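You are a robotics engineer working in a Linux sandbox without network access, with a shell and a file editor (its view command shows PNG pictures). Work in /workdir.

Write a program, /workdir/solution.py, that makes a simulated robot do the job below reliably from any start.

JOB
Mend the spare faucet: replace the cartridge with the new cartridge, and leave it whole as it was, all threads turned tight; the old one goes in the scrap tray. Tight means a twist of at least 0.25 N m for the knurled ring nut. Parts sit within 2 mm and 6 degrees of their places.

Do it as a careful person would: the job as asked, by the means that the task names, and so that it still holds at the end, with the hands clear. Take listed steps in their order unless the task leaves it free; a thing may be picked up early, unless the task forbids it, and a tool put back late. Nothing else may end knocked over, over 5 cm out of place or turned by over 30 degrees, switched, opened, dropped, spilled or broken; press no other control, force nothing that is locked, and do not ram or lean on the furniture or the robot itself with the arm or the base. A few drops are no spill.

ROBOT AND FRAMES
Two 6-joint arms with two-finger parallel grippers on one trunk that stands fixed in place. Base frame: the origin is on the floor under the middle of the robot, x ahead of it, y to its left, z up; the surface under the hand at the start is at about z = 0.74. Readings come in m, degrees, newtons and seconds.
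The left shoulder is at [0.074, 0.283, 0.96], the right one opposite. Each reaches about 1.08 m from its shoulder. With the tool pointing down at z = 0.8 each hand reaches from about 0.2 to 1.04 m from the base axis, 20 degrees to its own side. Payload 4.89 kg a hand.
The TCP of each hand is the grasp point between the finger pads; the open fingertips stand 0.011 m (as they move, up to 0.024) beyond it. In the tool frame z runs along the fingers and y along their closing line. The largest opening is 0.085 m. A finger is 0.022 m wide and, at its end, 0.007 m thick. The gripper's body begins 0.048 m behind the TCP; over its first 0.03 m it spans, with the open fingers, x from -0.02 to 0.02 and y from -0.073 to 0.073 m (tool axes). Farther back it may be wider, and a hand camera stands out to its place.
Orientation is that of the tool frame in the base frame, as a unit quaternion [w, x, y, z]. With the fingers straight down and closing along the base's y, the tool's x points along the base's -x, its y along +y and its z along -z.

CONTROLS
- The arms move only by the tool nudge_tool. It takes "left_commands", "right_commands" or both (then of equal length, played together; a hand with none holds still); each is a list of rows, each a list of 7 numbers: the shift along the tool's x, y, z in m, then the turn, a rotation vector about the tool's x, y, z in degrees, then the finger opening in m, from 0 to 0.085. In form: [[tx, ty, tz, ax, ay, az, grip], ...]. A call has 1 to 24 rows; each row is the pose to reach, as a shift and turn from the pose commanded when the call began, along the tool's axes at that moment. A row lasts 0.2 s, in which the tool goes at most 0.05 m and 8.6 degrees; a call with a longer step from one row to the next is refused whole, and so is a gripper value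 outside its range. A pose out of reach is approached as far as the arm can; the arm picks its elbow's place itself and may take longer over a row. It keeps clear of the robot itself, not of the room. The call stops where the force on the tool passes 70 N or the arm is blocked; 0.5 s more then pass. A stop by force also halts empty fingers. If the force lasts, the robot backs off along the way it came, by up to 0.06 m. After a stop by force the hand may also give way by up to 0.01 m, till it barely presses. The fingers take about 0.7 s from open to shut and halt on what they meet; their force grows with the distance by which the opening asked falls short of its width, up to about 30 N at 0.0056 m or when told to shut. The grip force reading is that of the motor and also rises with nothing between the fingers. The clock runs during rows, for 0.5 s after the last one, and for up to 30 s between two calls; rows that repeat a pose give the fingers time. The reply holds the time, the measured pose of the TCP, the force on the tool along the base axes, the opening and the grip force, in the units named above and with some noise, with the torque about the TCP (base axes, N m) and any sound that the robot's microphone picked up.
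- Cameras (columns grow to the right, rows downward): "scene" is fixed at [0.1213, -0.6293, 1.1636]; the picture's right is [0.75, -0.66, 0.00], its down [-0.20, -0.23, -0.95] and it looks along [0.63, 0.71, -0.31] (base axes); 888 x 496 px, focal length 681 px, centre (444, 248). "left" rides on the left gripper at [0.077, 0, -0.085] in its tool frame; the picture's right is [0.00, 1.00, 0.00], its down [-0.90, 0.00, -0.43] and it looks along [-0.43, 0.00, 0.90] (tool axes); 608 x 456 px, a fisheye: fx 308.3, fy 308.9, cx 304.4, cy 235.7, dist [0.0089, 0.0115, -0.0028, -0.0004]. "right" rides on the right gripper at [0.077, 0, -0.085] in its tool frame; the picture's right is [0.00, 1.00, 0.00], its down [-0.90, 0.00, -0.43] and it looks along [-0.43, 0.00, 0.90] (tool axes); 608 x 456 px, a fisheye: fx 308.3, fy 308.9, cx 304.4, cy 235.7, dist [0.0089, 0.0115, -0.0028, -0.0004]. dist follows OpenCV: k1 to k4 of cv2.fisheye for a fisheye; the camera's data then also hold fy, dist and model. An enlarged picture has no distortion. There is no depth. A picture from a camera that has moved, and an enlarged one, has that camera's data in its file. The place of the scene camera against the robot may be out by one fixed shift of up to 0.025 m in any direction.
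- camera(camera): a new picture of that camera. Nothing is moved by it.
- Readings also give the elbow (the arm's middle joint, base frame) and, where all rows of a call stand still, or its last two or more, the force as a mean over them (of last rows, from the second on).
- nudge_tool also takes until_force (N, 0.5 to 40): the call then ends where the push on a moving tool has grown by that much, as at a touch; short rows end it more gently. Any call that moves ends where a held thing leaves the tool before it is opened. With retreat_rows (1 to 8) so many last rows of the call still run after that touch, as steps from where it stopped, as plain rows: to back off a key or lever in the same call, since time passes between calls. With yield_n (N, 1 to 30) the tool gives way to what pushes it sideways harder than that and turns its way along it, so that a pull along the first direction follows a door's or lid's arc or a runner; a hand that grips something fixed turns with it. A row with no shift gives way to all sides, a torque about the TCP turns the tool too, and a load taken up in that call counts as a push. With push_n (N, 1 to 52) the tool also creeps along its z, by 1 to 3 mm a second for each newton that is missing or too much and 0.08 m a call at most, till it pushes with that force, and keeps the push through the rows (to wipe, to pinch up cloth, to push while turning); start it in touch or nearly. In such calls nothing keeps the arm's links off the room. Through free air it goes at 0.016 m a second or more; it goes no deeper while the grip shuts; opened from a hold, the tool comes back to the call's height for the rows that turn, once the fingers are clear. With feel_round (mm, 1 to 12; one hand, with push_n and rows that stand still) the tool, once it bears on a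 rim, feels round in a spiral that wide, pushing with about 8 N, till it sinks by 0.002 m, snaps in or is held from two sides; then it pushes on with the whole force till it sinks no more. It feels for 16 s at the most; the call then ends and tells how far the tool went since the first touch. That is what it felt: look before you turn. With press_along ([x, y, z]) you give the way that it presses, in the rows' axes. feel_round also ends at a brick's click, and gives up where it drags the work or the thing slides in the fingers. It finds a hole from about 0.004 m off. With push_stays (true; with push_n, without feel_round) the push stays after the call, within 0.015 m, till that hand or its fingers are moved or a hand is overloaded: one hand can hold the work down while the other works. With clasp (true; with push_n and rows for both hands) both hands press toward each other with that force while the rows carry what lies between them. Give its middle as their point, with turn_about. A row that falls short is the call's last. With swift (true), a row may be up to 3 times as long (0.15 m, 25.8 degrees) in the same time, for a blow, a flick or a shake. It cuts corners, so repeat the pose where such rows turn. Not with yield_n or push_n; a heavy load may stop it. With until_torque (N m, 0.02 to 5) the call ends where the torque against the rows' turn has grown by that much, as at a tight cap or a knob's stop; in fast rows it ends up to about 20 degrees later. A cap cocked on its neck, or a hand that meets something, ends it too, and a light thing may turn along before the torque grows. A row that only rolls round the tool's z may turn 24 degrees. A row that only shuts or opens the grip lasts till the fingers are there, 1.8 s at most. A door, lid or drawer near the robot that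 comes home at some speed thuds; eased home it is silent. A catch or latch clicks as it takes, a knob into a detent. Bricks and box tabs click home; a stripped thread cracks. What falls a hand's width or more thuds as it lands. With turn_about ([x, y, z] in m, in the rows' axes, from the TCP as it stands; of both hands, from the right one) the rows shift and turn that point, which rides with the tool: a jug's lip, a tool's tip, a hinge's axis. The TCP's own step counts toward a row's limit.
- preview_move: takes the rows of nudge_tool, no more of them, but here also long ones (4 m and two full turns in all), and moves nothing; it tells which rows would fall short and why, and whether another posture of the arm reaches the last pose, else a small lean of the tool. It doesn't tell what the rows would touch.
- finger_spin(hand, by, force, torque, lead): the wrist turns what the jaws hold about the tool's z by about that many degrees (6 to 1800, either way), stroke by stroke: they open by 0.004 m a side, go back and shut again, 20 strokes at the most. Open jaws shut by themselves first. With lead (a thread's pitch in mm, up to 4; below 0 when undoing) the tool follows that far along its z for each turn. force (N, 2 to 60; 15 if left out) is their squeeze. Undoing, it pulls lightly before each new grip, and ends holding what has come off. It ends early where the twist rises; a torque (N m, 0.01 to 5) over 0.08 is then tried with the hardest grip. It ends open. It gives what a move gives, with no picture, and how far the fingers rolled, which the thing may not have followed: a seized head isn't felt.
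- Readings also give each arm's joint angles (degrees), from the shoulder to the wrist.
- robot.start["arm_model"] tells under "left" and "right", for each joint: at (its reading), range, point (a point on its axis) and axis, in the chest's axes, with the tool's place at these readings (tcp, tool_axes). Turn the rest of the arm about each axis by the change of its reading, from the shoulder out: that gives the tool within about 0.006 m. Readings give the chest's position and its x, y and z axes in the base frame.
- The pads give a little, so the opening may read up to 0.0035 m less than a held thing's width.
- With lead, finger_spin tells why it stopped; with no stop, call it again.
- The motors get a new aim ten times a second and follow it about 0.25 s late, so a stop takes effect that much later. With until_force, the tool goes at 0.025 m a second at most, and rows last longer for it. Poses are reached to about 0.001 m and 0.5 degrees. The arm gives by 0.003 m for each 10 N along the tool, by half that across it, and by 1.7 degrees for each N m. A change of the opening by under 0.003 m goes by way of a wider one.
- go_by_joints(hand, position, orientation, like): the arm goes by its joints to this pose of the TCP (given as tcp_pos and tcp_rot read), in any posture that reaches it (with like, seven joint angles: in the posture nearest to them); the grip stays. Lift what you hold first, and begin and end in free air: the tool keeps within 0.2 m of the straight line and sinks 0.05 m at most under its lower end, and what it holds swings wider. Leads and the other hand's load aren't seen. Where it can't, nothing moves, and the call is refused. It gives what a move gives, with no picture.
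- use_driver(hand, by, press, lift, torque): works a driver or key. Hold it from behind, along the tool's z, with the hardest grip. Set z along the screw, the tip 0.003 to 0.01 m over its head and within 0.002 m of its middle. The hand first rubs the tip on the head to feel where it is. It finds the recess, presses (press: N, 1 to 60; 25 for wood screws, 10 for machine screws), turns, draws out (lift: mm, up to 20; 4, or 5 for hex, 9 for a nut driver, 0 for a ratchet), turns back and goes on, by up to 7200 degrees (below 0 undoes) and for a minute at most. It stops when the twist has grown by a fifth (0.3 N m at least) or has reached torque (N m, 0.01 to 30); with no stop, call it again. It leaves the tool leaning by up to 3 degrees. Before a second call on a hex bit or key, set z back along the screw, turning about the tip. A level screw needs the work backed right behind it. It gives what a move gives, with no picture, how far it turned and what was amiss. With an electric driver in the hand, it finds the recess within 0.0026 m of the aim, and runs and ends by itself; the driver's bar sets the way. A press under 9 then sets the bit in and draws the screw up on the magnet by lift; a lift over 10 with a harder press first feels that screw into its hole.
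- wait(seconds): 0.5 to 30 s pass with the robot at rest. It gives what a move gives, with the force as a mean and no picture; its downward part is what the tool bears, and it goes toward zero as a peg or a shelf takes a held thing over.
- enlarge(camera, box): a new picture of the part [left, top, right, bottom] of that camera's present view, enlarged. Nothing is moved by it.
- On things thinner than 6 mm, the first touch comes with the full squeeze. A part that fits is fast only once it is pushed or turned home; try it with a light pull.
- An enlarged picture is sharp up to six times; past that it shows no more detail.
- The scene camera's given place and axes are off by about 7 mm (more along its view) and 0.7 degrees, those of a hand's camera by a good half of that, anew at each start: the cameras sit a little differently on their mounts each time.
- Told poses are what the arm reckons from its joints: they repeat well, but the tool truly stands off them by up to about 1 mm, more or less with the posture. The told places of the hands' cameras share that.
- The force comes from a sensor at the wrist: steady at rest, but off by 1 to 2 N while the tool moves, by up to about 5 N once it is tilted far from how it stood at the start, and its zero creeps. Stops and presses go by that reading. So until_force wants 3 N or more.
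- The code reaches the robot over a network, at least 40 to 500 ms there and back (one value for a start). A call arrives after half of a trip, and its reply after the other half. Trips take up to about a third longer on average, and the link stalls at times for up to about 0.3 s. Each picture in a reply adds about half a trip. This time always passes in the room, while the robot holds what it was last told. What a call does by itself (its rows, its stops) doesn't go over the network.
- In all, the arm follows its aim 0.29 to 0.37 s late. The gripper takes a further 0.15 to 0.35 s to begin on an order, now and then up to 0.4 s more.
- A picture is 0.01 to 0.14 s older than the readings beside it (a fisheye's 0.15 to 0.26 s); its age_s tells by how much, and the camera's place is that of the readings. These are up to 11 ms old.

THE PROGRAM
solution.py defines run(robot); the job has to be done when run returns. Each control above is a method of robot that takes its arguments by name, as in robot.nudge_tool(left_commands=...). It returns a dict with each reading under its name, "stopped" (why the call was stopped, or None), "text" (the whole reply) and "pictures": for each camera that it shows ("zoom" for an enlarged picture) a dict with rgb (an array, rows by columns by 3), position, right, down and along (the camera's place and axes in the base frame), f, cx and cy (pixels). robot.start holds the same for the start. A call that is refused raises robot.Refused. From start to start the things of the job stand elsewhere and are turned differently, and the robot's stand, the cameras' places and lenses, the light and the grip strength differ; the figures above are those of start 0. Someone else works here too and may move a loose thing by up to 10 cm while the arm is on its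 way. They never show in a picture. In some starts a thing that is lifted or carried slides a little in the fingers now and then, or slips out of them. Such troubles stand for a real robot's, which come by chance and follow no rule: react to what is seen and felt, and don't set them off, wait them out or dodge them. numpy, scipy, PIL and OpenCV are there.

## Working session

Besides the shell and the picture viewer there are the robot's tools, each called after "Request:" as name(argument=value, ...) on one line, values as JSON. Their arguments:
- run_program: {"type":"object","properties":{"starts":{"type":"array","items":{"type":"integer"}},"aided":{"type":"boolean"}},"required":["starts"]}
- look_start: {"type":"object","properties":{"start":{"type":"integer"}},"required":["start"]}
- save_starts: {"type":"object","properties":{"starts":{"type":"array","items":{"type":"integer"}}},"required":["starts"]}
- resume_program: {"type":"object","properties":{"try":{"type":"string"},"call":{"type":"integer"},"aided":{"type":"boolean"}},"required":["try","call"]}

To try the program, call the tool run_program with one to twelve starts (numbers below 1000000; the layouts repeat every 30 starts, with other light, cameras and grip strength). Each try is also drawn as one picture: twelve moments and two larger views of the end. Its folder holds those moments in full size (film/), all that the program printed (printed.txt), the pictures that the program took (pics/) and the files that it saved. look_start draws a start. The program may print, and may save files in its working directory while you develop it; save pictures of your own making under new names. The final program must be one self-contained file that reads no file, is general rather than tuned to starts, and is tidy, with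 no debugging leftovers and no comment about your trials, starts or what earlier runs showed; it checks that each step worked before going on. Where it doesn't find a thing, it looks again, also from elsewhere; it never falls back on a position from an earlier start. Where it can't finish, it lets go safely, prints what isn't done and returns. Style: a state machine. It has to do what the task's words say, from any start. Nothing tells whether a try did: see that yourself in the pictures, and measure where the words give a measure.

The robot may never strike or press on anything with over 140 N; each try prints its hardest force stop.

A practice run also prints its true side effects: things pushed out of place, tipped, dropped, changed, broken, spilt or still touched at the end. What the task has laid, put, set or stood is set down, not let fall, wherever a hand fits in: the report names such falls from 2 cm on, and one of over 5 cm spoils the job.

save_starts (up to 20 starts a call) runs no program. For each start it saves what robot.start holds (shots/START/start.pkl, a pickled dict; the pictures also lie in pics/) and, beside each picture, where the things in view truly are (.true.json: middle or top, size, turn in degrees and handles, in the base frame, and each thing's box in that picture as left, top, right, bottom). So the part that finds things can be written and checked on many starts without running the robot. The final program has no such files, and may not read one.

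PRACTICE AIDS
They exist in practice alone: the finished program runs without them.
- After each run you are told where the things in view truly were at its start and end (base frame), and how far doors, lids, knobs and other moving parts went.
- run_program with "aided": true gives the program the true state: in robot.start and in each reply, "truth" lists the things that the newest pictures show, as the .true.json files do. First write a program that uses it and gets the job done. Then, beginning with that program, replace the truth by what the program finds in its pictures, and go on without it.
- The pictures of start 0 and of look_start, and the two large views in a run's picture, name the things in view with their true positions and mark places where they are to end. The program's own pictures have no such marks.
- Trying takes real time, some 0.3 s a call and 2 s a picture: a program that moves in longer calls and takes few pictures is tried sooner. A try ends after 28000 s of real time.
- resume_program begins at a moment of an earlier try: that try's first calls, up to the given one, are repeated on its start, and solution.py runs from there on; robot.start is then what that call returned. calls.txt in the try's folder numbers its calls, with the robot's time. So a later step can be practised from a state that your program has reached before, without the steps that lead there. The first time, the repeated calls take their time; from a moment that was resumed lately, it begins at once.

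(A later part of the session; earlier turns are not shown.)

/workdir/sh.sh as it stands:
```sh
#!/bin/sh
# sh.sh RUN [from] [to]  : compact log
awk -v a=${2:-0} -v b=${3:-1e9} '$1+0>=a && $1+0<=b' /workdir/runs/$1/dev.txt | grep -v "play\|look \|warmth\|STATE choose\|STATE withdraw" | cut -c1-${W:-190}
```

```bash
cd /workdir && sed -n 340,395p src/p7_job.py; cat dev.py; cat x_turn.py; cat x_slip.py
```

```text
        if hand.mount is None:
            self.calibrate()
        return hand

    def things(self):
        """The (shape, pose) of the faucet, the fixtures and the scrap tray, as far as they are known."""
        things = [(faucet_shape(self.fitted), self.faucet), *self.fixtures, (SCRAP_TRAY, self.tray)]
        return [(shape, pose) for shape, pose in things if pose]

    def lookouts(self, hint):
        """Views of the table from one place after another, those near the hint first."""
        for x, y in sorted(LOOKOUTS, key=lambda post: length(np.subtract(post, hint[:2]))):
            post = tool_pose([x, y, LOOKOUT])
            if not self.hand.load:
                self.use(self.hands[y < 0]).opening = 0.085
            if self.hand.reaches(post.p):
                self.hand.travel(post)
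                view = self.hand.look()
                self.tray = fit_tray(view) or self.tray
                yield view

    def look_for_room(self):
        """A view of the table before the faucet, and the place there where a part is best set down."""
        hand = self.hand
        wish = np.array([max(0.44, self.faucet.p[0] - 0.21), 0.5 * self.faucet.p[1] + 0.07 * self.variation(), TABLE])
        hand.travel(tool_pose(hand.over(wish + [0.03, 0, 0], TRAVEL if hand.load and not hand.awkward else HIGH)))
        return hand.look(screens=[(hand.load.shape, hand.pose * hand.grasp)] if hand.load else []), wish

    def search_faucet(self):
        shape = faucet_shape(self.fitted)
        rests = turned(Pose(UP * TABLE), range(0, 360, 10))
        shifts = grid(np.arange(0.4, 0.98, 0.008), np.arange(-0.35, 0.42, 0.008))
        for view in self.lookouts(self.faucet.p if self.faucet else LOOKOUTS[0]):
            for guess in scan(view, shape, rests, shifts, 0.008, 6):
                score, pose = seek([view], shape, turned(guess, (-5, 0, 5)), 0.012, [6, 6, 6, 0, 0, 4], 1)
                if score > 0.5:
                    score, pose = fit_faucet(self.hand.look(pose.carry(shape.hull)), shape, pose, 0.01, doubt=6)
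                    if score > 0.55:
                        self.faucet = Pose([pose.p[0], pose.p[1], TABLE], pose.R)
                        return
        raise Unfinished('the faucet is nowhere to be seen')

    def search_tray(self):
        for _ in self.lookouts(LOOKOUTS[2]):
            if self.tray:
                return self.tray
        self.setbacks[OLD] += PATIENCE // 3
        raise Setback('the scrap tray is nowhere to be seen')

    def calibrate(self):
        """Finds how the camera truly sits on the hand, from three views round the faucet."""
        hand, shape = self.hand, faucet_shape(self.fitted)
        above = hand.over(self.faucet.p, TRAVEL + 0.015)
        hand.travel(tool_pose(above, hand.heading(above)))
        views, seen = [], []
        for angle in (0, 85, -170):


# ======== DEV ONLY
import time as _t, traceback as _tb
_LOG = open('dev.txt', 'w'); _S = dict(n=0, job=None, truth={}, views=[])
np.set_printoptions(precision=4, suppress=True, linewidth=200)
def _l(*a):
    j = _S['job']; print('%6.1f' % (j.hand.readings['time_s'] if j else 0), *a, file=_LOG, flush=True)
def _ps(p): return '(%.1f %.1f %.1f y%.1f t%.1f)' % (*(p.p * 1000), p.yaw, p.tilt) if isinstance(p, Pose) else str(p)
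_TN = {'old cartridge': 'cartridge', 'new cartridge': 'new cartridge', 'ring nut': 'knurled ring nut', 'dome': 'faucet dome', 'lever': 'faucet lever'}
def _tr(part):
    t = _S['truth'].get(_TN[part.name] if part else 'spare faucet')
    return '' if not t else 'T[%s y%s t%s z%s]' % (t['centre'], t['yaw'] + 90, t['tilt'], t['foot_top_z'][0])
def _ov(view, shape, pose, tag):
    im = view.rgb.copy(); P, _, _ = view.edges(shape, pose, 1.5 * MM)
    for u in view.project(pose.carry(P)): cv2.circle(im, tuple(int(c) for c in np.round(u * 16)), 10, (0, 255, 0), -1, cv2.LINE_AA, 4)
    _S['views'].append((getattr(view, 'no', -1), tag, cv2.imencode('.jpg', im)[1]))
def _wrap(owner, name, after):
    f = getattr(owner, name) if owner else globals()[name]
    def g(*a, **k):
        t = _t.process_time(); r = f(*a, **k); after(r, _t.process_time() - t, *a, **k); return r
    g.__name__ = name
    setattr(owner, name, g) if owner else globals().__setitem__(name, g)
_note = Hand.note
def _n(self, reply):
    for t in reply.get('truth', []):
        if 'centre' in t: _S['truth'][t['name']] = t
    h = [l for l in reply['text'].splitlines() if 'heard' in l]
    if h: _l('   ', h)
    return _note(self, reply)
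Hand.note = _n
def _hs(h): return '%s p%s yaw %.1f lean %.0f w %.1f F%s Tz %.2f' % (h.side[0], (h.pose.p * 1000).round(1), tool_yaw(h.pose), length(tool_lean(h.pose)), h.width * 1000, h.read('contact_force'), h.twist)
_wrap(Hand, 'play', lambda r, dt, h, rows, **o: _l('    play', len(rows), o or '', 'STOP' if r else '', _hs(h)))
_PICS = []
def _lk(v, dt, h, pts=None, screens=()):
    v.no = len(_PICS); pic = dict(v.data); pic['rgb'] = cv2.imencode('.png', pic['rgb'])[1]; j = _S['job']
    _PICS.append(dict(tag=_S.get('state'), side=h.side, pose=(h.pose.p, h.pose.R), width=h.width, truth=dict(_S['truth']), pic=pic, mount=h.mount and (h.mount.p, h.mount.R),
                      part=j.part and j.part.name, held=h.load and (h.grasp.p, h.grasp.R), fitted=[p.name for p in j.fitted], faucet=j.faucet and (j.faucet.p, j.faucet.R)))
    _l('  look', v.no, h.side, 'wide' if pts is None else 'zoom')
_wrap(Hand, 'look', _lk)
_wrap(None, 'fit_faucet', lambda r, dt, v, sh, *a, **k: (_l('  faucet %.2f' % r[0], _ps(r[1]), _tr(None), '%.1fs' % dt), _ov(v, sh, r[1], 'faucet %.2f' % r[0])))
def _mid(p, pose): return 'mid%s' % (pose.carry((p.shape.hull.max(0) + p.shape.hull.min(0)) / 2) * 1000).round(1)
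_wrap(None, 'fit_part', lambda r, dt, v, p, *a, **k: (_l('  part', p.name, '%.2f' % r[0], _ps(r[1]), _mid(p, r[1]), _tr(p), '%.1fs' % dt), _ov(v[0], p.shape, r[1], p.name + ' %.2f' % r[0])))
_wrap(None, 'identify', lambda r, dt, v, p, *a, **k: _l('  IDENT', p.name, '%.2f' % r[0], _ps(r[1]), _mid(p, r[1]), _tr(p), '%.1fs' % dt))
_wrap(None, 'fit_rests', lambda r, dt, v, p, *a, **k: len(v) == 1 and (_l('  glance', p.name, '%.2f' % best(r)[0], _ps(best(r)[1]), _tr(p), '%.1fs' % dt), _ov(v[0], p.shape, best(r)[1], 'glance %.2f' % best(r)[0])))
_wrap(None, 'plan_slanted', lambda r, dt, hs, p, place, *a: _l('  PLAN', *([None] if not r else (r[0].side, r[1].point * 1000, r[1].width, 'p', r[2].p.round(3), 'yaw %.0f' % tool_yaw(r[2]), 'lean', tool_lean(r[2]).round(), 'j7 %.0f' % r[0].wrist(r[2]), 'pad', (r[2].local(place.carry(r[1].point)) * 1000).round(),
      'stance %.0f' % p.stances[stance_costs(p, r[1], r[2].inverse() * place).argmin()].tilt)), '%.1fs' % dt))
_wrap(None, 'plan_place', lambda r, dt, hs, h, *a: _l('  spot', _ps(r), r and tool_lean(r * h.grasp.inverse()).round(), r and 'j7 %.0f' % h.wrist(r * h.grasp.inverse()), '%.1fs' % dt))
_wrap(Hand, 'travel', lambda r, dt, h, g, o=None: o is not None and _l('  carry', _S.get('vias'), '%.1fs' % dt))
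_go = Hand.go
def _g(self, *goals, **k):
    _S['vias'] = [self.pose.p.round(2)] + [g.p.round(2) for g in goals]; return _go(self, *goals, **k)
Hand.go = _g
_wrap(None, 'fit_fixture', lambda r, dt, *a: _l('  fixture', _ps(r), '%.1fs' % dt))
_wrap(None, 'fit_tray', lambda r, dt, v: _l('  tray', _ps(r), _S['truth'].get('scrap tray', {}).get('centre')))
_wrap(None, 'warmth', lambda r, dt, *a: _l('  warmth', len(r), len(r) and np.percentile(r, [25, 50, 75]).round(2)))
_wrap(Job, 'see_load', lambda r, dt, j, v: (_l('  load', _ps(j.hand.grasp), 'world', _ps(j.hand.pose * j.hand.grasp), 'match %.2f' % match([v], j.part.shape, j.hand.pose * j.hand.grasp), _tr(j.part), '%.1fs' % dt), _ov(v, j.part.shape, j.hand.pose * j.hand.grasp, 'load')))
_wrap(Job, 'seen_on_faucet', lambda r, dt, j, p: _l('  on faucet', p.name, r and _ps((j.faucet * p.seat).inverse() * r), _tr(p)))
_wrap(Job, 'calibrate', lambda r, dt, j: _l('  mount', (j.hand.mount.p * 1000).round(1), turn_vector(j.hand.mount.R).round(2), _ps(j.faucet)))
_wrap(Job, 'recover', lambda r, dt, j, tr: _l('TROUBLE', repr(tr), _tr(j.part)))
def _state(name):
    f = getattr(Job, name)
    def g(self):
        _S['state'] = name; _l('STATE', name, self.part and self.part.name); return f(self)
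    g.__name__ = name; setattr(Job, name, g)
for _x in 'withdraw look_round choose search grasp turn_up hand_over unscrew lift park scrap fit tighten check inspect finish'.split():
    if hasattr(Job, _x): _state(_x)
def run(robot):
    import pickle
    job = _S['job'] = Job(robot)
    try:
        if 'prepare' in globals(): prepare(job, robot)
        job.run()
    except Exception:
        _l(_tb.format_exc()); print(_tb.format_exc()[-900:])
    finally:
        print('t', job.hand.readings['time_s'], 'cpu %.0f' % _t.process_time())
        pickle.dump(_PICS, open('log.pkl', 'wb')); pickle.dump(_S['views'], open('ov.pkl', 'wb'))


def prepare(job, robot):
    seed = int(abs(robot.start['left_tcp_pos'][0] * 1e4 + robot.start['pictures']['scene']['rgb'][::50, ::50].sum())) + SALT
    rng = np.random.default_rng(seed)
    todo = {p: DROPS.get(p.name, 0) for p in (LEVER, DOME, NUT)}
    plain_choose, plain_park = job.choose, job.park

    def choose():
        if job.faucet is None:
            return job.look_round
        for part in todo:
            if part not in job.fitted and job.setbacks[part] < PATIENCE:
                job.part = part
                if part not in job.places:
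                    return job.search
                if job.places[part].tilt > 35 or todo[part]:
                    return job.grasp
        if not any(n and job.setbacks[p] < PATIENCE for p, n in todo.items()):
            print({p.name: (round(q.tilt), job.setbacks[p]) for p, q in job.places.items()})
            return job.finish
        return plain_choose()

    def park():
        hand, part = job.hand, job.part
        if not todo.get(part) or hand.awkward:
            return plain_park()
        todo[part] -= 1
        job.setbacks[part] = 0
        y, mode = rng.uniform(-0.05, 0.2) * hand.sign, rng.random()
        if part is LEVER and mode < 0.5:
            hand.travel(tool_pose([0.46, y, 0.92], rng.uniform(-25, 25), [-75 * hand.sign, 0, 0]))
            hand.go(hand.pose.shifted(-UP * 0.095), touch=6, step=0.005)
        elif part is not LEVER and mode < 0.3:
            hand.travel(tool_pose([0.46, y, 0.92], -90 * hand.sign, [-72 * hand.sign, 0, 0]))
            hand.go(hand.pose.shifted(-UP * 0.11), touch=6, step=0.003)
        else:
            goal = np.array([max(0.45, job.faucet.p[0] - 0.21), 0.5 * job.faucet.p[1] + rng.uniform(-0.1, 0.1), TRAVEL])
            hand.travel(tool_pose(job.faucet.p * [1, 1, 0] + (goal - job.faucet.p * [1, 1, 0]) * rng.uniform(0.25, 1.0) * [1, 1, 0] + UP * TRAVEL, tool_yaw(hand.pose), [*rng.uniform(-12, 12, 2), 0]))
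        hand.load = None
        hand.fingers(0.085)
        if length(tool_lean(hand.pose)) > 20:
            hand.go(hand.pose.shifted(UP * max(0, 1.02 - hand.pose.p[2])))
            hand.go(tool_pose(hand.pose.p, tool_yaw(hand.pose)))
        raise Dropped('injected drop of the ' + part.name)
    job.choose, job.park = choose, park


def prepare(job, robot):
    import types
    seed = int(abs(robot.start['left_tcp_pos'][0] * 1e4 + robot.start['pictures']['scene']['rgb'][::50, ::50].sum())) + SALT
    rng = np.random.default_rng(seed)
    todo = {p for p in (LEVER, DOME, NUT, OLD, NEW) if rng.random() < CHANCE.get(p.name, 0)}
    print('drops', sorted(p.name for p in todo))

    def hook(name):
        plain = getattr(job, name)
        def state():
            hand, part = job.hand, job.part
            if part not in todo or hand.awkward:
                return plain()
            todo.remove(part)
            if rng.random() < FORCED:
                y = rng.uniform(-0.05, 0.2) * hand.sign
                if part is LEVER and rng.random() < 0.4:
                    hand.travel(tool_pose([0.44, y, 0.9], 0, [-75 * hand.sign, 0, 0]))
                    hand.go(hand.pose.shifted(-UP * 0.075), touch=6, step=0.005)
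                elif rng.random() < 0.5 or part in (OLD, NEW):
                    hand.travel(tool_pose([0.44, y, 0.9], -90 * hand.sign, [-72 * hand.sign, 0, 0]))
                    hand.go(hand.pose.shifted(-UP * 0.115), touch=6, step=0.005)
                else:
                    hand.travel(tool_pose([0.5, y, 1.0], 0))
                    hand.go(tool_pose([0.53, y, 1.02], 0, [0, 40, 0]))
                    hand.go(tool_pose([0.53, y, 1.02], 0, [0, 112, 0]))
            else:
                goal = np.array([max(0.43, job.faucet.p[0] - 0.21), 0.5 * job.faucet.p[1] + rng.uniform(-0.1, 0.1), TRAVEL])
                if part in (OLD, NEW):
                    goal = np.append(job.faucet.p[:2] + [0, -0.2 if part is OLD else 0.0], TRAVEL)
                hand.travel(tool_pose(hand.pose.p + (goal - hand.pose.p) * rng.uniform(0.0, 1.0), tool_yaw(hand.pose)))
            hand.load = None
            hand.fingers(0.085)
            if length(tool_lean(hand.pose)) > 10:
                hand.go(hand.pose.shifted(UP * max(0, 1.02 - hand.pose.p[2])))
                hand.go(tool_pose(hand.pose.p, tool_yaw(hand.pose)))
            raise Dropped('injected drop of the ' + part.name)
        state.__name__ = name
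        setattr(job, name, state)
    for name in ('park', 'scrap', 'fit'):
        hook(name)
```

```bash
cd /workdir && W=230 ./sh.sh 028_start90 | cut -c1-230 | head -150
```

```text
   0.0 STATE look_round None
   5.4   tray (729.3 -290.8 740.0 y92.6 t0.0) [0.728, -0.297, 0.75]
   5.4   fixture (887.3 104.1 739.9 y0.1 t0.0) 0.4s
   5.4   fixture (690.4 372.2 740.8 y-4.7 t0.0) 1.0s
   9.5   tray (729.4 -290.7 740.0 y92.7 t0.0) [0.728, -0.297, 0.75]
  15.0   faucet 0.87 (763.4 113.8 744.6 y28.3 t0.0) T[[0.723, 0.088, 0.796] y28.0 t0 z0.74] 1.8s
  15.0 STATE grasp lever
  21.5   faucet 0.86 (764.0 112.7 745.2 y28.2 t0.0) T[[0.723, 0.088, 0.796] y28.0 t0 z0.74] 1.8s
  26.7   faucet 0.91 (765.8 107.0 745.1 y28.7 t0.0) T[[0.723, 0.088, 0.796] y28.0 t0 z0.74] 1.8s
  32.7   faucet 0.91 (758.5 111.6 744.7 y28.2 t0.0) T[[0.723, 0.088, 0.796] y28.0 t0 z0.74] 1.8s
  39.3   mount [-3.6 -2.6  4.9] [ 0.22 -0.16 -0.07] (761.8 108.9 740.0 y28.3 t0.0)
  42.2   faucet 0.90 (761.8 108.6 740.0 y28.2 t0.0) T[[0.723, 0.088, 0.796] y28.0 t0 z0.74] 1.8s
  50.5   faucet 0.88 (762.0 109.0 740.0 y28.3 t0.0) T[[0.723, 0.088, 0.796] y28.0 t0 z0.74] 1.7s
  50.5     ['heard: pop']
  55.1 STATE lift lever
  62.2 TROUBLE Dropped('injected drop of the lever') T[[0.683, 0.013, 0.758] y166.0 t169 z0.736]
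  62.2 STATE search lever
  65.2   tray (725.9 -290.9 740.0 y93.0 t0.0) [0.728, -0.297, 0.75]
  67.9   glance lever 0.38 (673.2 302.2 739.8 y165.2 t0.9) T[[0.683, 0.013, 0.758] y166.0 t169 z0.736] 3.4s
  72.8   glance lever 0.86 (713.2 4.6 773.4 y-15.8 t173.0) T[[0.683, 0.013, 0.758] y166.0 t169 z0.736] 3.4s
  84.5   part lever 0.90 (714.8 4.3 771.3 y-14.7 t169.7) mid[685.3  13.5 756.5] T[[0.683, 0.013, 0.758] y166.0 t169 z0.736] 2.1s
  84.5   IDENT lever 0.90 (714.8 4.3 771.3 y-14.7 t169.7) mid[685.3  13.5 756.5] T[[0.683, 0.013, 0.758] y166.0 t169 z0.736] 7.9s
  84.5 STATE grasp lever
  84.5 STATE turn_up lever
  84.5   PLAN left [ 0.  0. 10.] 0.0436 p [0.717 0.003 0.777] yaw -13 lean [8. 3. 0.] j7 11 pad [ 0. -0. 16.] stance 180 0.1s
 104.7   part lever 0.86 (714.2 4.3 770.1 y-15.4 t170.1) mid[684.8  13.8 755.4] T[[0.683, 0.013, 0.758] y166.0 t169 z0.736] 1.7s
 104.7   PLAN left [ 0.  0. 10.] 0.0436 p [0.717 0.003 0.776] yaw -14 lean [8. 3. 0.] j7 10 pad [ 0. -0. 16.] stance 180 0.1s
 120.9 STATE lift lever
 124.9 STATE park lever
 126.1   load (2.1 -0.1 6.8 y-180.0 t12.1) world (715.6 0.4 813.2 y-15.4 t170.2) match 0.49 T[[0.685, 0.009, 0.8] y165.0 t169 z0.779] 1.4s
 126.1   spot (540.0 0.0 762.0 y-30.0 t180.0) [ 6. 11.  0.] j7 -1 0.4s
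 131.7   carry [array([ 0.72, -0.  ,  0.82]), array([ 0.72, -0.  ,  0.88]), array([ 0.54, -0.  ,  0.88]), array([ 0.54, -0.  ,  0.81])] 0.1s
 144.2 STATE search lever
 147.5   tray (725.7 -290.7 740.0 y93.0 t0.0) [0.728, -0.297, 0.75]
 150.1   glance lever 0.87 (540.8 -0.1 762.4 y-30.4 t178.8) T[[0.512, 0.016, 0.751] y150.0 t180 z0.74] 3.7s
 161.2   part lever 0.86 (541.4 -0.4 759.5 y-30.6 t177.9) mid[513.4  15.7 748.4] T[[0.512, 0.016, 0.751] y150.0 t180 z0.74] 1.6s
 161.2   IDENT lever 0.86 (541.3 -0.7 762.0 y-30.5 t180.0) mid[513.3  15.8 751.1] T[[0.512, 0.016, 0.751] y150.0 t180 z0.74] 8.6s
 161.2 STATE grasp lever
 161.2 STATE turn_up lever
 161.2   PLAN right [-72.    0.   15.5] 0.0184 p [0.467 0.043 0.762] yaw 149 lean [-33. -56.   0.] j7 96 pad [-8. -0. 20.] stance 50 0.1s
 180.6   faucet 0.76 (756.1 109.3 753.4 y29.5 t0.0) T[[0.723, 0.088, 0.796] y28.0 t0 z0.74] 2.7s
 186.7   faucet 0.73 (762.4 109.6 749.5 y28.7 t0.0) T[[0.723, 0.088, 0.796] y28.0 t0 z0.74] 1.7s
 192.5   faucet 0.91 (757.5 104.7 752.6 y27.9 t0.0) T[[0.723, 0.088, 0.796] y28.0 t0 z0.74] 1.2s
 197.7   mount [-4.2 -2.3 12. ] [0.48 0.31 0.01] (759.7 107.4 740.0 y28.7 t0.0)
 207.2   part lever 0.83 (538.9 -2.3 760.5 y-30.2 t178.4) mid[511.   13.7 748.9] T[[0.512, 0.016, 0.751] y150.0 t180 z0.74] 1.5s
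 207.2   PLAN right [-72.    0.   15.5] 0.0184 p [0.464 0.041 0.762] yaw 150 lean [-33. -56.   0.] j7 97 pad [-8.  0. 20.] stance 50 0.1s
 225.4 TROUBLE Setback('the right arm fell short of its goal') T[[0.512, 0.016, 0.751] y150.0 t180 z0.74]
 229.9 STATE search lever
 242.7   tray (725.7 -291.1 740.0 y93.0 t0.0) [0.728, -0.297, 0.75]
 245.5   glance lever 0.85 (541.2 0.5 767.1 y-30.0 t178.5) T[[0.512, 0.016, 0.751] y150.0 t180 z0.74] 3.5s
 256.4   part lever 0.85 (541.8 -0.6 758.6 y-29.7 t177.9) mid[513.8  15.8 747.9] T[[0.512, 0.016, 0.751] y150.0 t180 z0.74] 1.1s
 256.4   IDENT lever 0.85 (541.9 -0.2 762.0 y-29.7 t180.0) mid[513.8  15.8 751.1] T[[0.512, 0.016, 0.751] y150.0 t180 z0.74] 6.6s
 256.4 STATE grasp lever
 256.4 STATE turn_up lever
 256.4   PLAN right [-72.    0.   15.5] 0.0184 p [0.467 0.043 0.762] yaw 150 lean [-32. -56.   0.] j7 98 pad [-8.  0. 20.] stance 50 0.1s
 279.0   part lever 0.83 (539.5 -2.3 760.1 y-30.3 t179.4) mid[511.4  14.  749.4] T[[0.512, 0.016, 0.751] y150.0 t180 z0.74] 1.3s
 279.0   PLAN right [-72.    0.   15.5] 0.0184 p [0.465 0.041 0.762] yaw 150 lean [-33. -56.   0.] j7 97 pad [-8. -0. 20.] stance 50 0.0s
 298.2 TROUBLE Setback('the right arm fell short of its goal') T[[0.512, 0.016, 0.751] y150.0 t180 z0.74]
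 302.5 STATE search lever
 314.4   tray (725.9 -291.1 740.0 y93.4 t0.0) [0.728, -0.297, 0.75]
 317.0   glance lever 0.39 (672.4 302.5 739.4 y-119.2 t1.8) T[[0.512, 0.016, 0.751] y150.0 t180 z0.74] 3.1s
 321.6   glance lever 0.46 (494.7 43.0 761.3 y-30.1 t90.1) T[[0.512, 0.016, 0.751] y150.0 t180 z0.74] 3.0s
 326.2   glance lever 0.45 (834.5 239.5 762.2 y-104.0 t88.5) T[[0.512, 0.016, 0.751] y150.0 t180 z0.74] 3.0s
 336.4   part lever 0.40 (481.2 24.0 761.5 y164.1 t95.9) mid[514.6  25.8 754.3] T[[0.512, 0.016, 0.751] y150.0 t180 z0.74] 1.3s
 336.4   IDENT lever 0.40 (481.2 24.0 767.0 y164.1 t95.9) mid[514.6  25.8 759.9] T[[0.512, 0.016, 0.751] y150.0 t180 z0.74] 10.4s
 356.9   part lever 0.48 (813.2 218.9 750.4 y-0.7 t80.7) mid[781.6 230.1 743.6] T[[0.512, 0.016, 0.751] y150.0 t180 z0.74] 1.2s
 356.9   IDENT lever 0.49 (812.2 218.6 772.9 y-0.8 t81.3) mid[781.  229.8 764.7] T[[0.512, 0.016, 0.751] y150.0 t180 z0.74] 9.6s
 371.8   tray None [0.728, -0.297, 0.75]
 374.2   glance lever 0.44 (477.4 32.1 773.4 y137.9 t92.2) T[[0.512, 0.016, 0.751] y150.0 t180 z0.74] 2.9s
 378.6   glance lever 0.32 (503.0 274.0 761.6 y-75.5 t88.5) T[[0.512, 0.016, 0.751] y150.0 t180 z0.74] 3.1s
 388.7   part lever 0.41 (487.2 47.3 762.0 y162.7 t90.9) mid[512.4  28.  749.3] T[[0.512, 0.016, 0.751] y150.0 t180 z0.74] 1.2s
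 388.7   IDENT lever 0.41 (487.2 47.3 781.9 y162.3 t90.0) mid[512.4  27.8 769.4] T[[0.512, 0.016, 0.751] y150.0 t180 z0.74] 10.3s
 406.4   tray (718.5 -302.5 740.0 y90.0 t0.0) [0.728, -0.297, 0.75]
 409.3   glance lever 0.46 (682.3 30.6 762.1 y-75.6 t92.4) T[[0.512, 0.016, 0.751] y150.0 t180 z0.74] 3.2s
 419.7   part lever 0.28 (677.6 61.2 759.2 y-140.1 t94.0) mid[709.5  73.7 758.3] T[[0.512, 0.016, 0.751] y150.0 t180 z0.74] 0.2s
 419.7   IDENT lever 0.28 (677.4 61.1 761.7 y-139.2 t90.0) mid[709.1  74.  761.6] T[[0.512, 0.016, 0.751] y150.0 t180 z0.74] 9.4s
 436.9   tray (721.0 -287.0 740.0 y92.7 t0.0) [0.728, -0.297, 0.75]
 439.6   glance lever 0.41 (678.5 285.6 773.1 y178.9 t90.2) T[[0.512, 0.016, 0.751] y150.0 t180 z0.74] 3.3s
 450.7   part lever 0.37 (672.8 288.5 741.9 y33.4 t4.8) mid[646.1 271.5 755. ] T[[0.512, 0.016, 0.751] y150.0 t180 z0.74] 1.4s
 450.7   IDENT lever 0.37 (673.1 289.3 741.9 y33.5 t0.0) mid[646.1 271.5 752.8] T[[0.512, 0.016, 0.751] y150.0 t180 z0.74] 10.7s
 468.4   tray (724.8 -298.7 740.0 y93.2 t0.0) [0.728, -0.297, 0.75]
 471.2   glance lever 0.37 (1044.1 -139.1 774.8 y-176.8 t88.8) T[[0.512, 0.016, 0.751] y150.0 t180 z0.74] 3.0s
 475.7   glance lever 0.40 (700.1 59.5 773.4 y121.0 t92.2) T[[0.512, 0.016, 0.751] y150.0 t180 z0.74] 3.2s
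 480.5   glance lever 0.60 (760.5 94.2 740.4 y45.8 t1.3) T[[0.512, 0.016, 0.751] y150.0 t180 z0.74] 2.7s
 484.7   glance lever 0.38 (895.4 -163.8 773.4 y178.9 t89.5) T[[0.512, 0.016, 0.751] y150.0 t180 z0.74] 3.2s
 489.5   glance lever 0.55 (919.8 -185.8 761.8 y150.9 t94.5) T[[0.512, 0.016, 0.751] y150.0 t180 z0.74] 3.0s
 499.4   part lever 0.33 (758.8 97.6 743.4 y47.4 t1.5) mid[736.6  73.6 753.5] T[[0.512, 0.016, 0.751] y150.0 t180 z0.74] 1.1s
 499.4   IDENT lever 0.38 (760.2 98.4 740.1 y46.4 t0.0) mid[737.9  74.9 751. ] T[[0.512, 0.016, 0.751] y150.0 t180 z0.74] 8.6s
 516.2   part lever 0.42 (940.0 -191.6 760.5 y150.2 t86.9) mid[ 962.4 -217.   755.7] T[[0.512, 0.016, 0.751] y150.0 t180 z0.74] 1.1s
 516.2   IDENT lever 0.42 (940.0 -191.6 763.5 y150.7 t90.0) mid[ 962.6 -216.8  758.1] T[[0.512, 0.016, 0.751] y150.0 t180 z0.74] 9.1s
 529.4   tray (722.8 -300.5 740.0 y92.7 t0.0) [0.728, -0.297, 0.75]
 532.1   glance lever 0.51 (905.6 -152.7 773.9 y-165.8 t92.1) T[[0.512, 0.016, 0.751] y150.0 t180 z0.74] 3.1s
 536.8   glance lever 0.48 (753.5 -385.4 761.3 y0.7 t93.7) T[[0.512, 0.016, 0.751] y150.0 t180 z0.74] 3.0s
 547.0   part lever 0.60 (894.8 -153.6 759.2 y-92.4 t104.3) mid[ 885.5 -122.   749.8] T[[0.512, 0.016, 0.751] y150.0 t180 z0.74] 1.3s
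 547.0   IDENT lever 0.61 (894.9 -153.8 770.6 y-92.2 t104.6) mid[ 885.5 -122.2  761.4] T[[0.512, 0.016, 0.751] y150.0 t180 z0.74] 9.5s
 564.1   part lever 0.52 (760.9 -377.7 751.3 y-4.5 t75.4) mid[ 731.1 -364.8  740.4] T[[0.512, 0.016, 0.751] y150.0 t180 z0.74] 1.1s
 564.1   IDENT lever 0.52 (760.9 -377.7 781.1 y-4.5 t75.4) mid[ 731.1 -364.8  770.3] T[[0.512, 0.016, 0.751] y150.0 t180 z0.74] 8.4s
 579.4   tray (728.4 -289.0 740.0 y93.2 t0.0) [0.728, -0.297, 0.75]
 581.9   glance lever 0.57 (645.9 261.1 761.4 y166.4 t91.0) T[[0.512, 0.016, 0.751] y150.0 t180 z0.74] 3.0s
 592.1   part lever 0.44 (647.0 229.0 778.8 y173.7 t100.9) mid[674.7 236.7 760.2] T[[0.512, 0.016, 0.751] y150.0 t180 z0.74] 1.1s
 592.1   IDENT lever 0.44 (647.0 229.0 795.2 y173.7 t100.9) mid[674.7 236.7 776.7] T[[0.512, 0.016, 0.751] y150.0 t180 z0.74] 10.0s
 605.5   tray (725.3 -277.7 740.0 y93.4 t0.0) [0.728, -0.297, 0.75]
 608.0   glance lever 0.55 (651.1 262.8 761.4 y-1.0 t88.8) T[[0.512, 0.016, 0.751] y150.0 t180 z0.74] 3.3s
 612.9   glance lever 0.52 (752.5 121.3 774.6 y41.8 t176.9) T[[0.512, 0.016, 0.751] y150.0 t180 z0.74] 3.0s
 617.5   glance lever 0.58 (787.5 253.0 768.7 y-0.8 t88.3) T[[0.512, 0.016, 0.751] y150.0 t180 z0.74] 3.3s
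 622.3   glance lever 0.48 (845.5 445.3 773.5 y90.5 t89.4) T[[0.512, 0.016, 0.751] y150.0 t180 z0.74] 3.4s
 632.5   part lever 0.50 (807.6 246.3 754.7 y-2.9 t100.9) mid[776.8 237.1 742.8] T[[0.512, 0.016, 0.751] y150.0 t180 z0.74] 1.2s
 632.5   IDENT lever 0.50 (807.6 246.3 778.4 y-2.9 t100.9) mid[776.8 237.1 766.5] T[[0.512, 0.016, 0.751] y150.0 t180 z0.74] 9.8s
 649.1   part lever 0.47 (668.4 231.9 764.7 y-0.1 t82.6) mid[638.5 242.8 751.9] T[[0.512, 0.016, 0.751] y150.0 t180 z0.74] 1.9s
 649.1   IDENT lever 0.47 (668.4 231.9 784.2 y-0.1 t82.6) mid[638.5 242.8 771.5] T[[0.512, 0.016, 0.751] y150.0 t180 z0.74] 9.6s
 663.1   tray None [0.728, -0.297, 0.75]
 665.6   glance lever 0.42 (689.0 327.1 773.5 y140.5 t90.4) T[[0.512, 0.016, 0.751] y150.0 t180 z0.74] 2.8s
 670.0   glance lever 0.45 (238.6 212.7 767.2 y58.6 t89.7) T[[0.512, 0.016, 0.751] y150.0 t180 z0.74] 2.2s
 673.8   glance lever 0.34 (660.4 637.3 767.3 y-90.5 t91.4) T[[0.512, 0.016, 0.751] y150.0 t180 z0.74] 2.9s
 684.0   part lever 0.51 (277.6 223.0 784.1 y-93.0 t99.0) mid[268.4 255.  776.1] T[[0.512, 0.016, 0.751] y150.0 t180 z0.74] 1.1s
 684.0   IDENT lever 0.51 (277.6 223.0 784.1 y-93.0 t99.0) mid[268.4 255.  776.1] T[[0.512, 0.016, 0.751] y150.0 t180 z0.74] 9.4s
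 703.5   part lever 0.41 (674.3 293.3 749.5 y27.2 t8.7) mid[644.3 278.  755.5] T[[0.512, 0.016, 0.751] y150.0 t180 z0.74] 1.2s
 703.5   IDENT lever 0.41 (674.3 293.3 749.5 y27.2 t8.7) mid[644.3 278.  755.5] T[[0.512, 0.016, 0.751] y150.0 t180 z0.74] 9.0s
 719.0   tray (724.0 -301.7 740.0 y92.6 t0.0) [0.728, -0.297, 0.75]
 721.4   glance lever 0.48 (658.4 -681.5 761.8 y90.4 t90.9) T[[0.512, 0.016, 0.751] y150.0 t180 z0.74] 2.8s
 725.8   glance lever 0.37 (893.9 -186.5 774.2 y-150.2 t89.3) T[[0.512, 0.016, 0.751] y150.0 t180 z0.74] 3.1s
 730.5   glance lever 0.61 (678.2 -710.8 767.2 y90.1 t88.3) T[[0.512, 0.016, 0.751] y150.0 t180 z0.74] 2.5s
 734.5   glance lever 0.68 (791.6 -270.1 767.4 y89.0 t90.1) T[[0.512, 0.016, 0.751] y150.0 t180 z0.74] 2.8s
 744.0   part lever 0.64 (793.8 -265.3 754.9 y90.8 t100.0) mid[ 783.4 -297.7  751.5] T[[0.512, 0.016, 0.751] y150.0 t180 z0.74] 1.0s
 744.0   IDENT lever 0.64 (793.8 -265.3 764.6 y90.8 t100.0) mid[ 783.4 -297.7  761.1] T[[0.512, 0.016, 0.751] y150.0 t180 z0.74] 8.8s
 744.0 STATE grasp lever
 744.0 STATE turn_up lever
 744.0   PLAN right [-66.    0.   15.5] 0.006 p [ 0.777 -0.334  0.774] yaw -89 lean [ 10. -10.   0.] j7 -82 pad [-0.  0. 16.] stance 45 0.1s
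 765.8   part lever 0.49 (794.1 -266.7 764.5 y92.3 t100.0) mid[ 784.6 -299.1  759.1] T[[0.512, 0.016, 0.751] y150.0 t180 z0.74] 2.1s
 765.8 TROUBLE Setback('the lever is not where it was') T[[0.512, 0.016, 0.751] y150.0 t180 z0.74]
 765.8 STATE search lever
 772.0   tray (725.0 -299.0 740.0 y92.9 t0.0) [0.728, -0.297, 0.75]
 774.6   glance lever 0.40 (1044.1 -117.1 774.2 y-176.8 t91.2) T[[0.512, 0.016, 0.751] y150.0 t180 z0.74] 3.0s
 779.1   glance lever 0.38 (695.7 58.4 767.5 y120.3 t89.2) T[[0.512, 0.016, 0.751] y150.0 t180 z0.74] 2.7s
 783.4   glance lever 0.37 (896.7 -166.2 773.6 y-179.1 t90.9) T[[0.512, 0.016, 0.751] y150.0 t180 z0.74] 3.1s
 788.1   glance lever 0.55 (919.6 -186.7 767.4 y151.3 t94.5) T[[0.512, 0.016, 0.751] y150.0 t180 z0.74] 3.0s
 792.7   glance lever 0.61 (762.7 92.0 746.2 y46.0 t1.6) T[[0.512, 0.016, 0.751] y150.0 t180 z0.74] 2.7s
 802.3   part lever 0.34 (738.7 122.8 767.2 y32.8 t91.2) mid[717.6  96.2 762.9] T[[0.512, 0.016, 0.751] y150.0 t180 z0.74] 0.2s
 802.3   IDENT lever 0.34 (738.7 122.8 767.0 y32.9 t90.0) mid[717.6  96.1 762.9] T[[0.512, 0.016, 0.751] y150.0 t180 z0.74] 7.8s
 817.4   part lever 0.49 (949.8 -197.5 758.2 y152.0 t91.4) mid[ 973.2 -222.4  755.4] T[[0.512, 0.016, 0.751] y150.0 t180 z0.74] 1.8s
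 817.4   IDENT lever 0.49 (949.8 -197.5 761.6 y151.9 t90.0) mid[ 973.1 -222.4  759.1] T[[0.512, 0.016, 0.751] y150.0 t180 z0.74] 8.9s
 830.3   tray (723.0 -300.5 740.0 y92.5 t0.0) [0.728, -0.297, 0.75]
 832.9   glance lever 0.50 (896.7 -152.9 761.8 y-165.5 t92.7) T[[0.512, 0.016, 0.751] y150.0 t180 z0.74] 2.7s
 837.1   glance lever 0.48 (755.5 -382.6 761.4 y2.3 t93.4) T[[0.512, 0.016, 0.751] y150.0 t180 z0.74] 3.1s
 847.3   part lever 0.52 (896.2 -153.5 769.3 y-90.9 t93.4) mid[ 885.7 -123.5  756.7] T[[0.512, 0.016, 0.751] y150.0 t180 z0.74] 1.1s
 847.3   IDENT lever 0.52 (896.2 -153.5 780.5 y-89.5 t90.0) mid[ 885.  -123.5  768.6] T[[0.512, 0.016, 0.751] y150.0 t180 z0.74] 8.5s
 863.4   part lever 0.59 (758.9 -346.3 749.3 y3.6 t63.8) mid[ 726.8 -358.2  749.1] T[[0.512, 0.016, 0.751] y150.0 t180 z0.74] 1.2s
 863.4   IDENT lever 0.60 (758.9 -346.0 759.1 y4.2 t63.3) mid[ 726.9 -358.1  757.8] T[[0.512, 0.016, 0.751] y150.0 t180 z0.74] 9.4s
 876.9   tray (724.0 -301.9 740.0 y92.7 t0.0) [0.728, -0.297, 0.75]
 879.5   glance lever 0.36 (890.3 -188.3 767.7 y-149.9 t89.5) T[[0.512, 0.016, 0.751] y150.0 t180 z0.74] 2.7s
```

```bash
cd /workdir && awk '$1+0>=205 && $1+0<=340' runs/028_start90/dev.txt | cut -c1-200 | grep -v "warmth"; cat ov.py; ls runs/028_start90; grep -n "fell\|short" runs/028_start90/calls.txt | head
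```

```text
 206.0     play 4   r p[540.1  69.3 939.4] yaw 0.3 lean 0 w 85.2 F[ 0.1  0.  -0.2] Tz 0.01
 207.2   look 26 right zoom
 207.2   part lever 0.83 (538.9 -2.3 760.5 y-30.2 t178.4) mid[511.   13.7 748.9] T[[0.512, 0.016, 0.751] y150.0 t180 z0.74] 1.5s
 207.2   PLAN right [-72.    0.   15.5] 0.0184 p [0.464 0.041 0.762] yaw 150 lean [-33. -56.   0.] j7 97 pad [-8.  0. 20.] stance 50 0.1s
 214.8     play 24   r p[ 446.3   65.2 1000.3] yaw 121.9 lean 53 w 45.2 F[ 0.3 -0.6 -0.8] Tz 0.00
 217.4     play 8   r p[425.1  64.5 883.8] yaw 149.6 lean 65 w 45.2 F[ 0.2 -0.9 -0.7] Tz 0.04
 222.2     play 4 {'until_force': 6}  r p[424.6  63.3 786.7] yaw 149.6 lean 65 w 45.2 F[ 0.2 -0.5 -0.9] Tz 0.00
 225.4     play 19 {'until_force': 5}  r p[448.4  49.3 774.7] yaw 150.2 lean 65 w 45.2 F[ 0.4 -0.6 -1.1] Tz -0.01
 225.4 TROUBLE Setback('the right arm fell short of its goal') T[[0.512, 0.016, 0.751] y150.0 t180 z0.74]
 225.4 STATE withdraw lever
 229.9     play 18   r p[409.8  72.4 939.8] yaw 150.2 lean 65 w 45.2 F[ 0.6 -1.1 -1.1] Tz 0.01
 229.9 STATE search lever
 235.6     play 24   r p[ 482.9 -345.4 1065.9] yaw 27.6 lean 12 w 45.2 F[ 0.1 -0.3  0.1] Tz 0.01
 237.5     play 5   r p[ 499.6 -440.4 1080.1] yaw -0.2 lean 0 w 45.2 F[-0.1  0.   0.2] Tz 0.01
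 241.5     play 11   l p[ 660.9   60.6 1080.5] yaw 0.2 lean 0 w 84.8 F[-0.8  0.3  0. ] Tz 0.01
 242.7   look 27 left wide
 242.7   tray (725.7 -291.1 740.0 y93.0 t0.0) [0.728, -0.297, 0.75]
 245.5   look 28 left zoom
 245.5   glance lever 0.85 (541.2 0.5 767.1 y-30.0 t178.5) T[[0.512, 0.016, 0.751] y150.0 t180 z0.74] 3.5s
 252.0     play 8   l p[480.7  36.4 940. ] yaw 59.8 lean 0 w 84.8 F[ 0.2 -0.3  0.3] Tz 0.00
 253.2   look 29 left zoom
 255.2     play 4   l p[602.  -34.6 939. ] yaw 60.3 lean 0 w 84.8 F[-0.2  0.3  0.4] Tz 0.01
 256.4   look 30 left zoom
 256.4   part lever 0.85 (541.8 -0.6 758.6 y-29.7 t177.9) mid[513.8  15.8 747.9] T[[0.512, 0.016, 0.751] y150.0 t180 z0.74] 1.1s
 256.4   IDENT lever 0.85 (541.9 -0.2 762.0 y-29.7 t180.0) mid[513.8  15.8 751.1] T[[0.512, 0.016, 0.751] y150.0 t180 z0.74] 6.6s
 256.4 STATE grasp lever
 256.4 STATE turn_up lever
 256.4   PLAN right [-72.    0.   15.5] 0.0184 p [0.467 0.043 0.762] yaw 150 lean [-32. -56.   0.] j7 98 pad [-8.  0. 20.] stance 50 0.1s
 267.1     play 13   l p[ 500.4  439.8 1080. ] yaw 0.2 lean 0 w 62.0 F[-0.2 -0.7  0.2] Tz 0.00
 270.5     play 11   r p[ 580.4  -16.1 1000.6] yaw -0.1 lean 0 w 45.2 F[ 0.3 -0.3  0. ] Tz 0.00
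 271.7   look 31 right wide
 274.5     play 8   r p[480.6 -35.2 939.6] yaw -60.2 lean 0 w 85.2 F[ 0.5 -0.6  0.3] Tz 0.00
 275.7   look 32 right zoom
 277.8     play 4   r p[602.5  35.2 939.3] yaw -60.0 lean 0 w 85.2 F[-0.2 -0.3 -0.3] Tz 0.02
 279.0   look 33 right zoom
 279.0   part lever 0.83 (539.5 -2.3 760.1 y-30.3 t179.4) mid[511.4  14.  749.4] T[[0.512, 0.016, 0.751] y150.0 t180 z0.74] 1.3s
 279.0   PLAN right [-72.    0.   15.5] 0.0184 p [0.465 0.041 0.762] yaw 150 lean [-33. -56.   0.] j7 97 pad [-8. -0. 20.] stance 50 0.0s
 286.4     play 24   r p[ 491.2   53.1 1000. ] yaw 71.8 lean 41 w 45.2 F[ 0.5 -0.8 -0.4] Tz 0.02
 290.6     play 16   r p[424.7  63.8 883.2] yaw 149.9 lean 65 w 45.2 F[ 0.3 -0.9 -0.7] Tz 0.02
 295.3     play 4 {'until_force': 6}  r p[426.4  64.5 787.5] yaw 149.3 lean 65 w 45.2 F[ 0.7 -0.8 -0.8] Tz 0.01
 298.2     play 19 {'until_force': 5}  r p[445.4  52.7 776.7] yaw 149.9 lean 65 w 45.2 F[ 0.3 -0.6 -0.6] Tz -0.02
 298.2 TROUBLE Setback('the right arm fell short of its goal') T[[0.512, 0.016, 0.751] y150.0 t180 z0.74]
 298.2 STATE withdraw lever
 302.5     play 17   r p[405.4  75.8 940.5] yaw 149.9 lean 65 w 45.2 F[ 0.5 -0.8 -1.6] Tz 0.01
 302.5 STATE search lever
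 308.2     play 24   r p[ 481.3 -344.  1066.8] yaw 27.6 lean 12 w 45.2 F[ 0.  -0.1  0. ] Tz 0.02
 310.1     play 5   r p[ 498.8 -440.1 1081.4] yaw -0.1 lean 0 w 45.2 F[ 0.5 -0.2 -0.3] Tz 0.01
 313.2     play 11   l p[ 658.2   59.1 1079.1] yaw -0.2 lean 0 w 84.8 F[-0.5  0.4  0.7] Tz 0.01
 314.4   look 34 left wide
 314.4   tray (725.9 -291.1 740.0 y93.4 t0.0) [0.728, -0.297, 0.75]
 317.0   look 35 left zoom
 317.0   glance lever 0.39 (672.4 302.5 739.4 y-119.2 t1.8) T[[0.512, 0.016, 0.751] y150.0 t180 z0.74] 3.1s
 321.6   look 36 left zoom
 321.6   glance lever 0.46 (494.7 43.0 761.3 y-30.1 t90.1) T[[0.512, 0.016, 0.751] y150.0 t180 z0.74] 3.0s
 326.2   look 37 left zoom
 326.2   glance lever 0.45 (834.5 239.5 762.2 y-104.0 t88.5) T[[0.512, 0.016, 0.751] y150.0 t180 z0.74] 3.0s
 331.9     play 6   l p[488.9 104.5 940.1] yaw -0.3 lean 0 w 84.8 F[ 0.  -0.4  1. ] Tz 0.02
 333.1   look 38 left zoom
 335.1     play 4   l p[490.  -36.7 940. ] yaw 0.2 lean 0 w 84.8 F[-0.2  0.5  0.8] Tz 0.00
 336.4   look 39 left zoom
 336.4   part lever 0.40 (481.2 24.0 761.5 y164.1 t95.9) mid[514.6  25.8 754.3] T[[0.512, 0.016, 0.751] y150.0 t180 z0.74] 1.3s
 336.4   IDENT lever 0.40 (481.2 24.0 767.0 y164.1 t95.9) mid[514.6  25.8 759.9] T[[0.512, 0.016, 0.751] y150.0 t180 z0.74] 10.4s
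import sys,pickle,cv2,lg
run=sys.argv[1]; V=pickle.load(open(f'/workdir/runs/{run}/ov.pkl','rb')); L=lg.load(run)
want=[int(x) for x in sys.argv[2].split(',')]; ims=[]
for n in want:
    o=[v for v in V if v[0]==n]
    ims.append((f'{n} {o[-1][1]}',cv2.imdecode(o[-1][2],1)) if o and len(sys.argv)<4 else (n,L[n]['pic']['rgb']))
lg.sheet(ims,min(4,len(ims)),440)
calls.txt
dev.txt
film
film.png
log.pkl
ov.pkl
pics
printed.txt
solution.py
```

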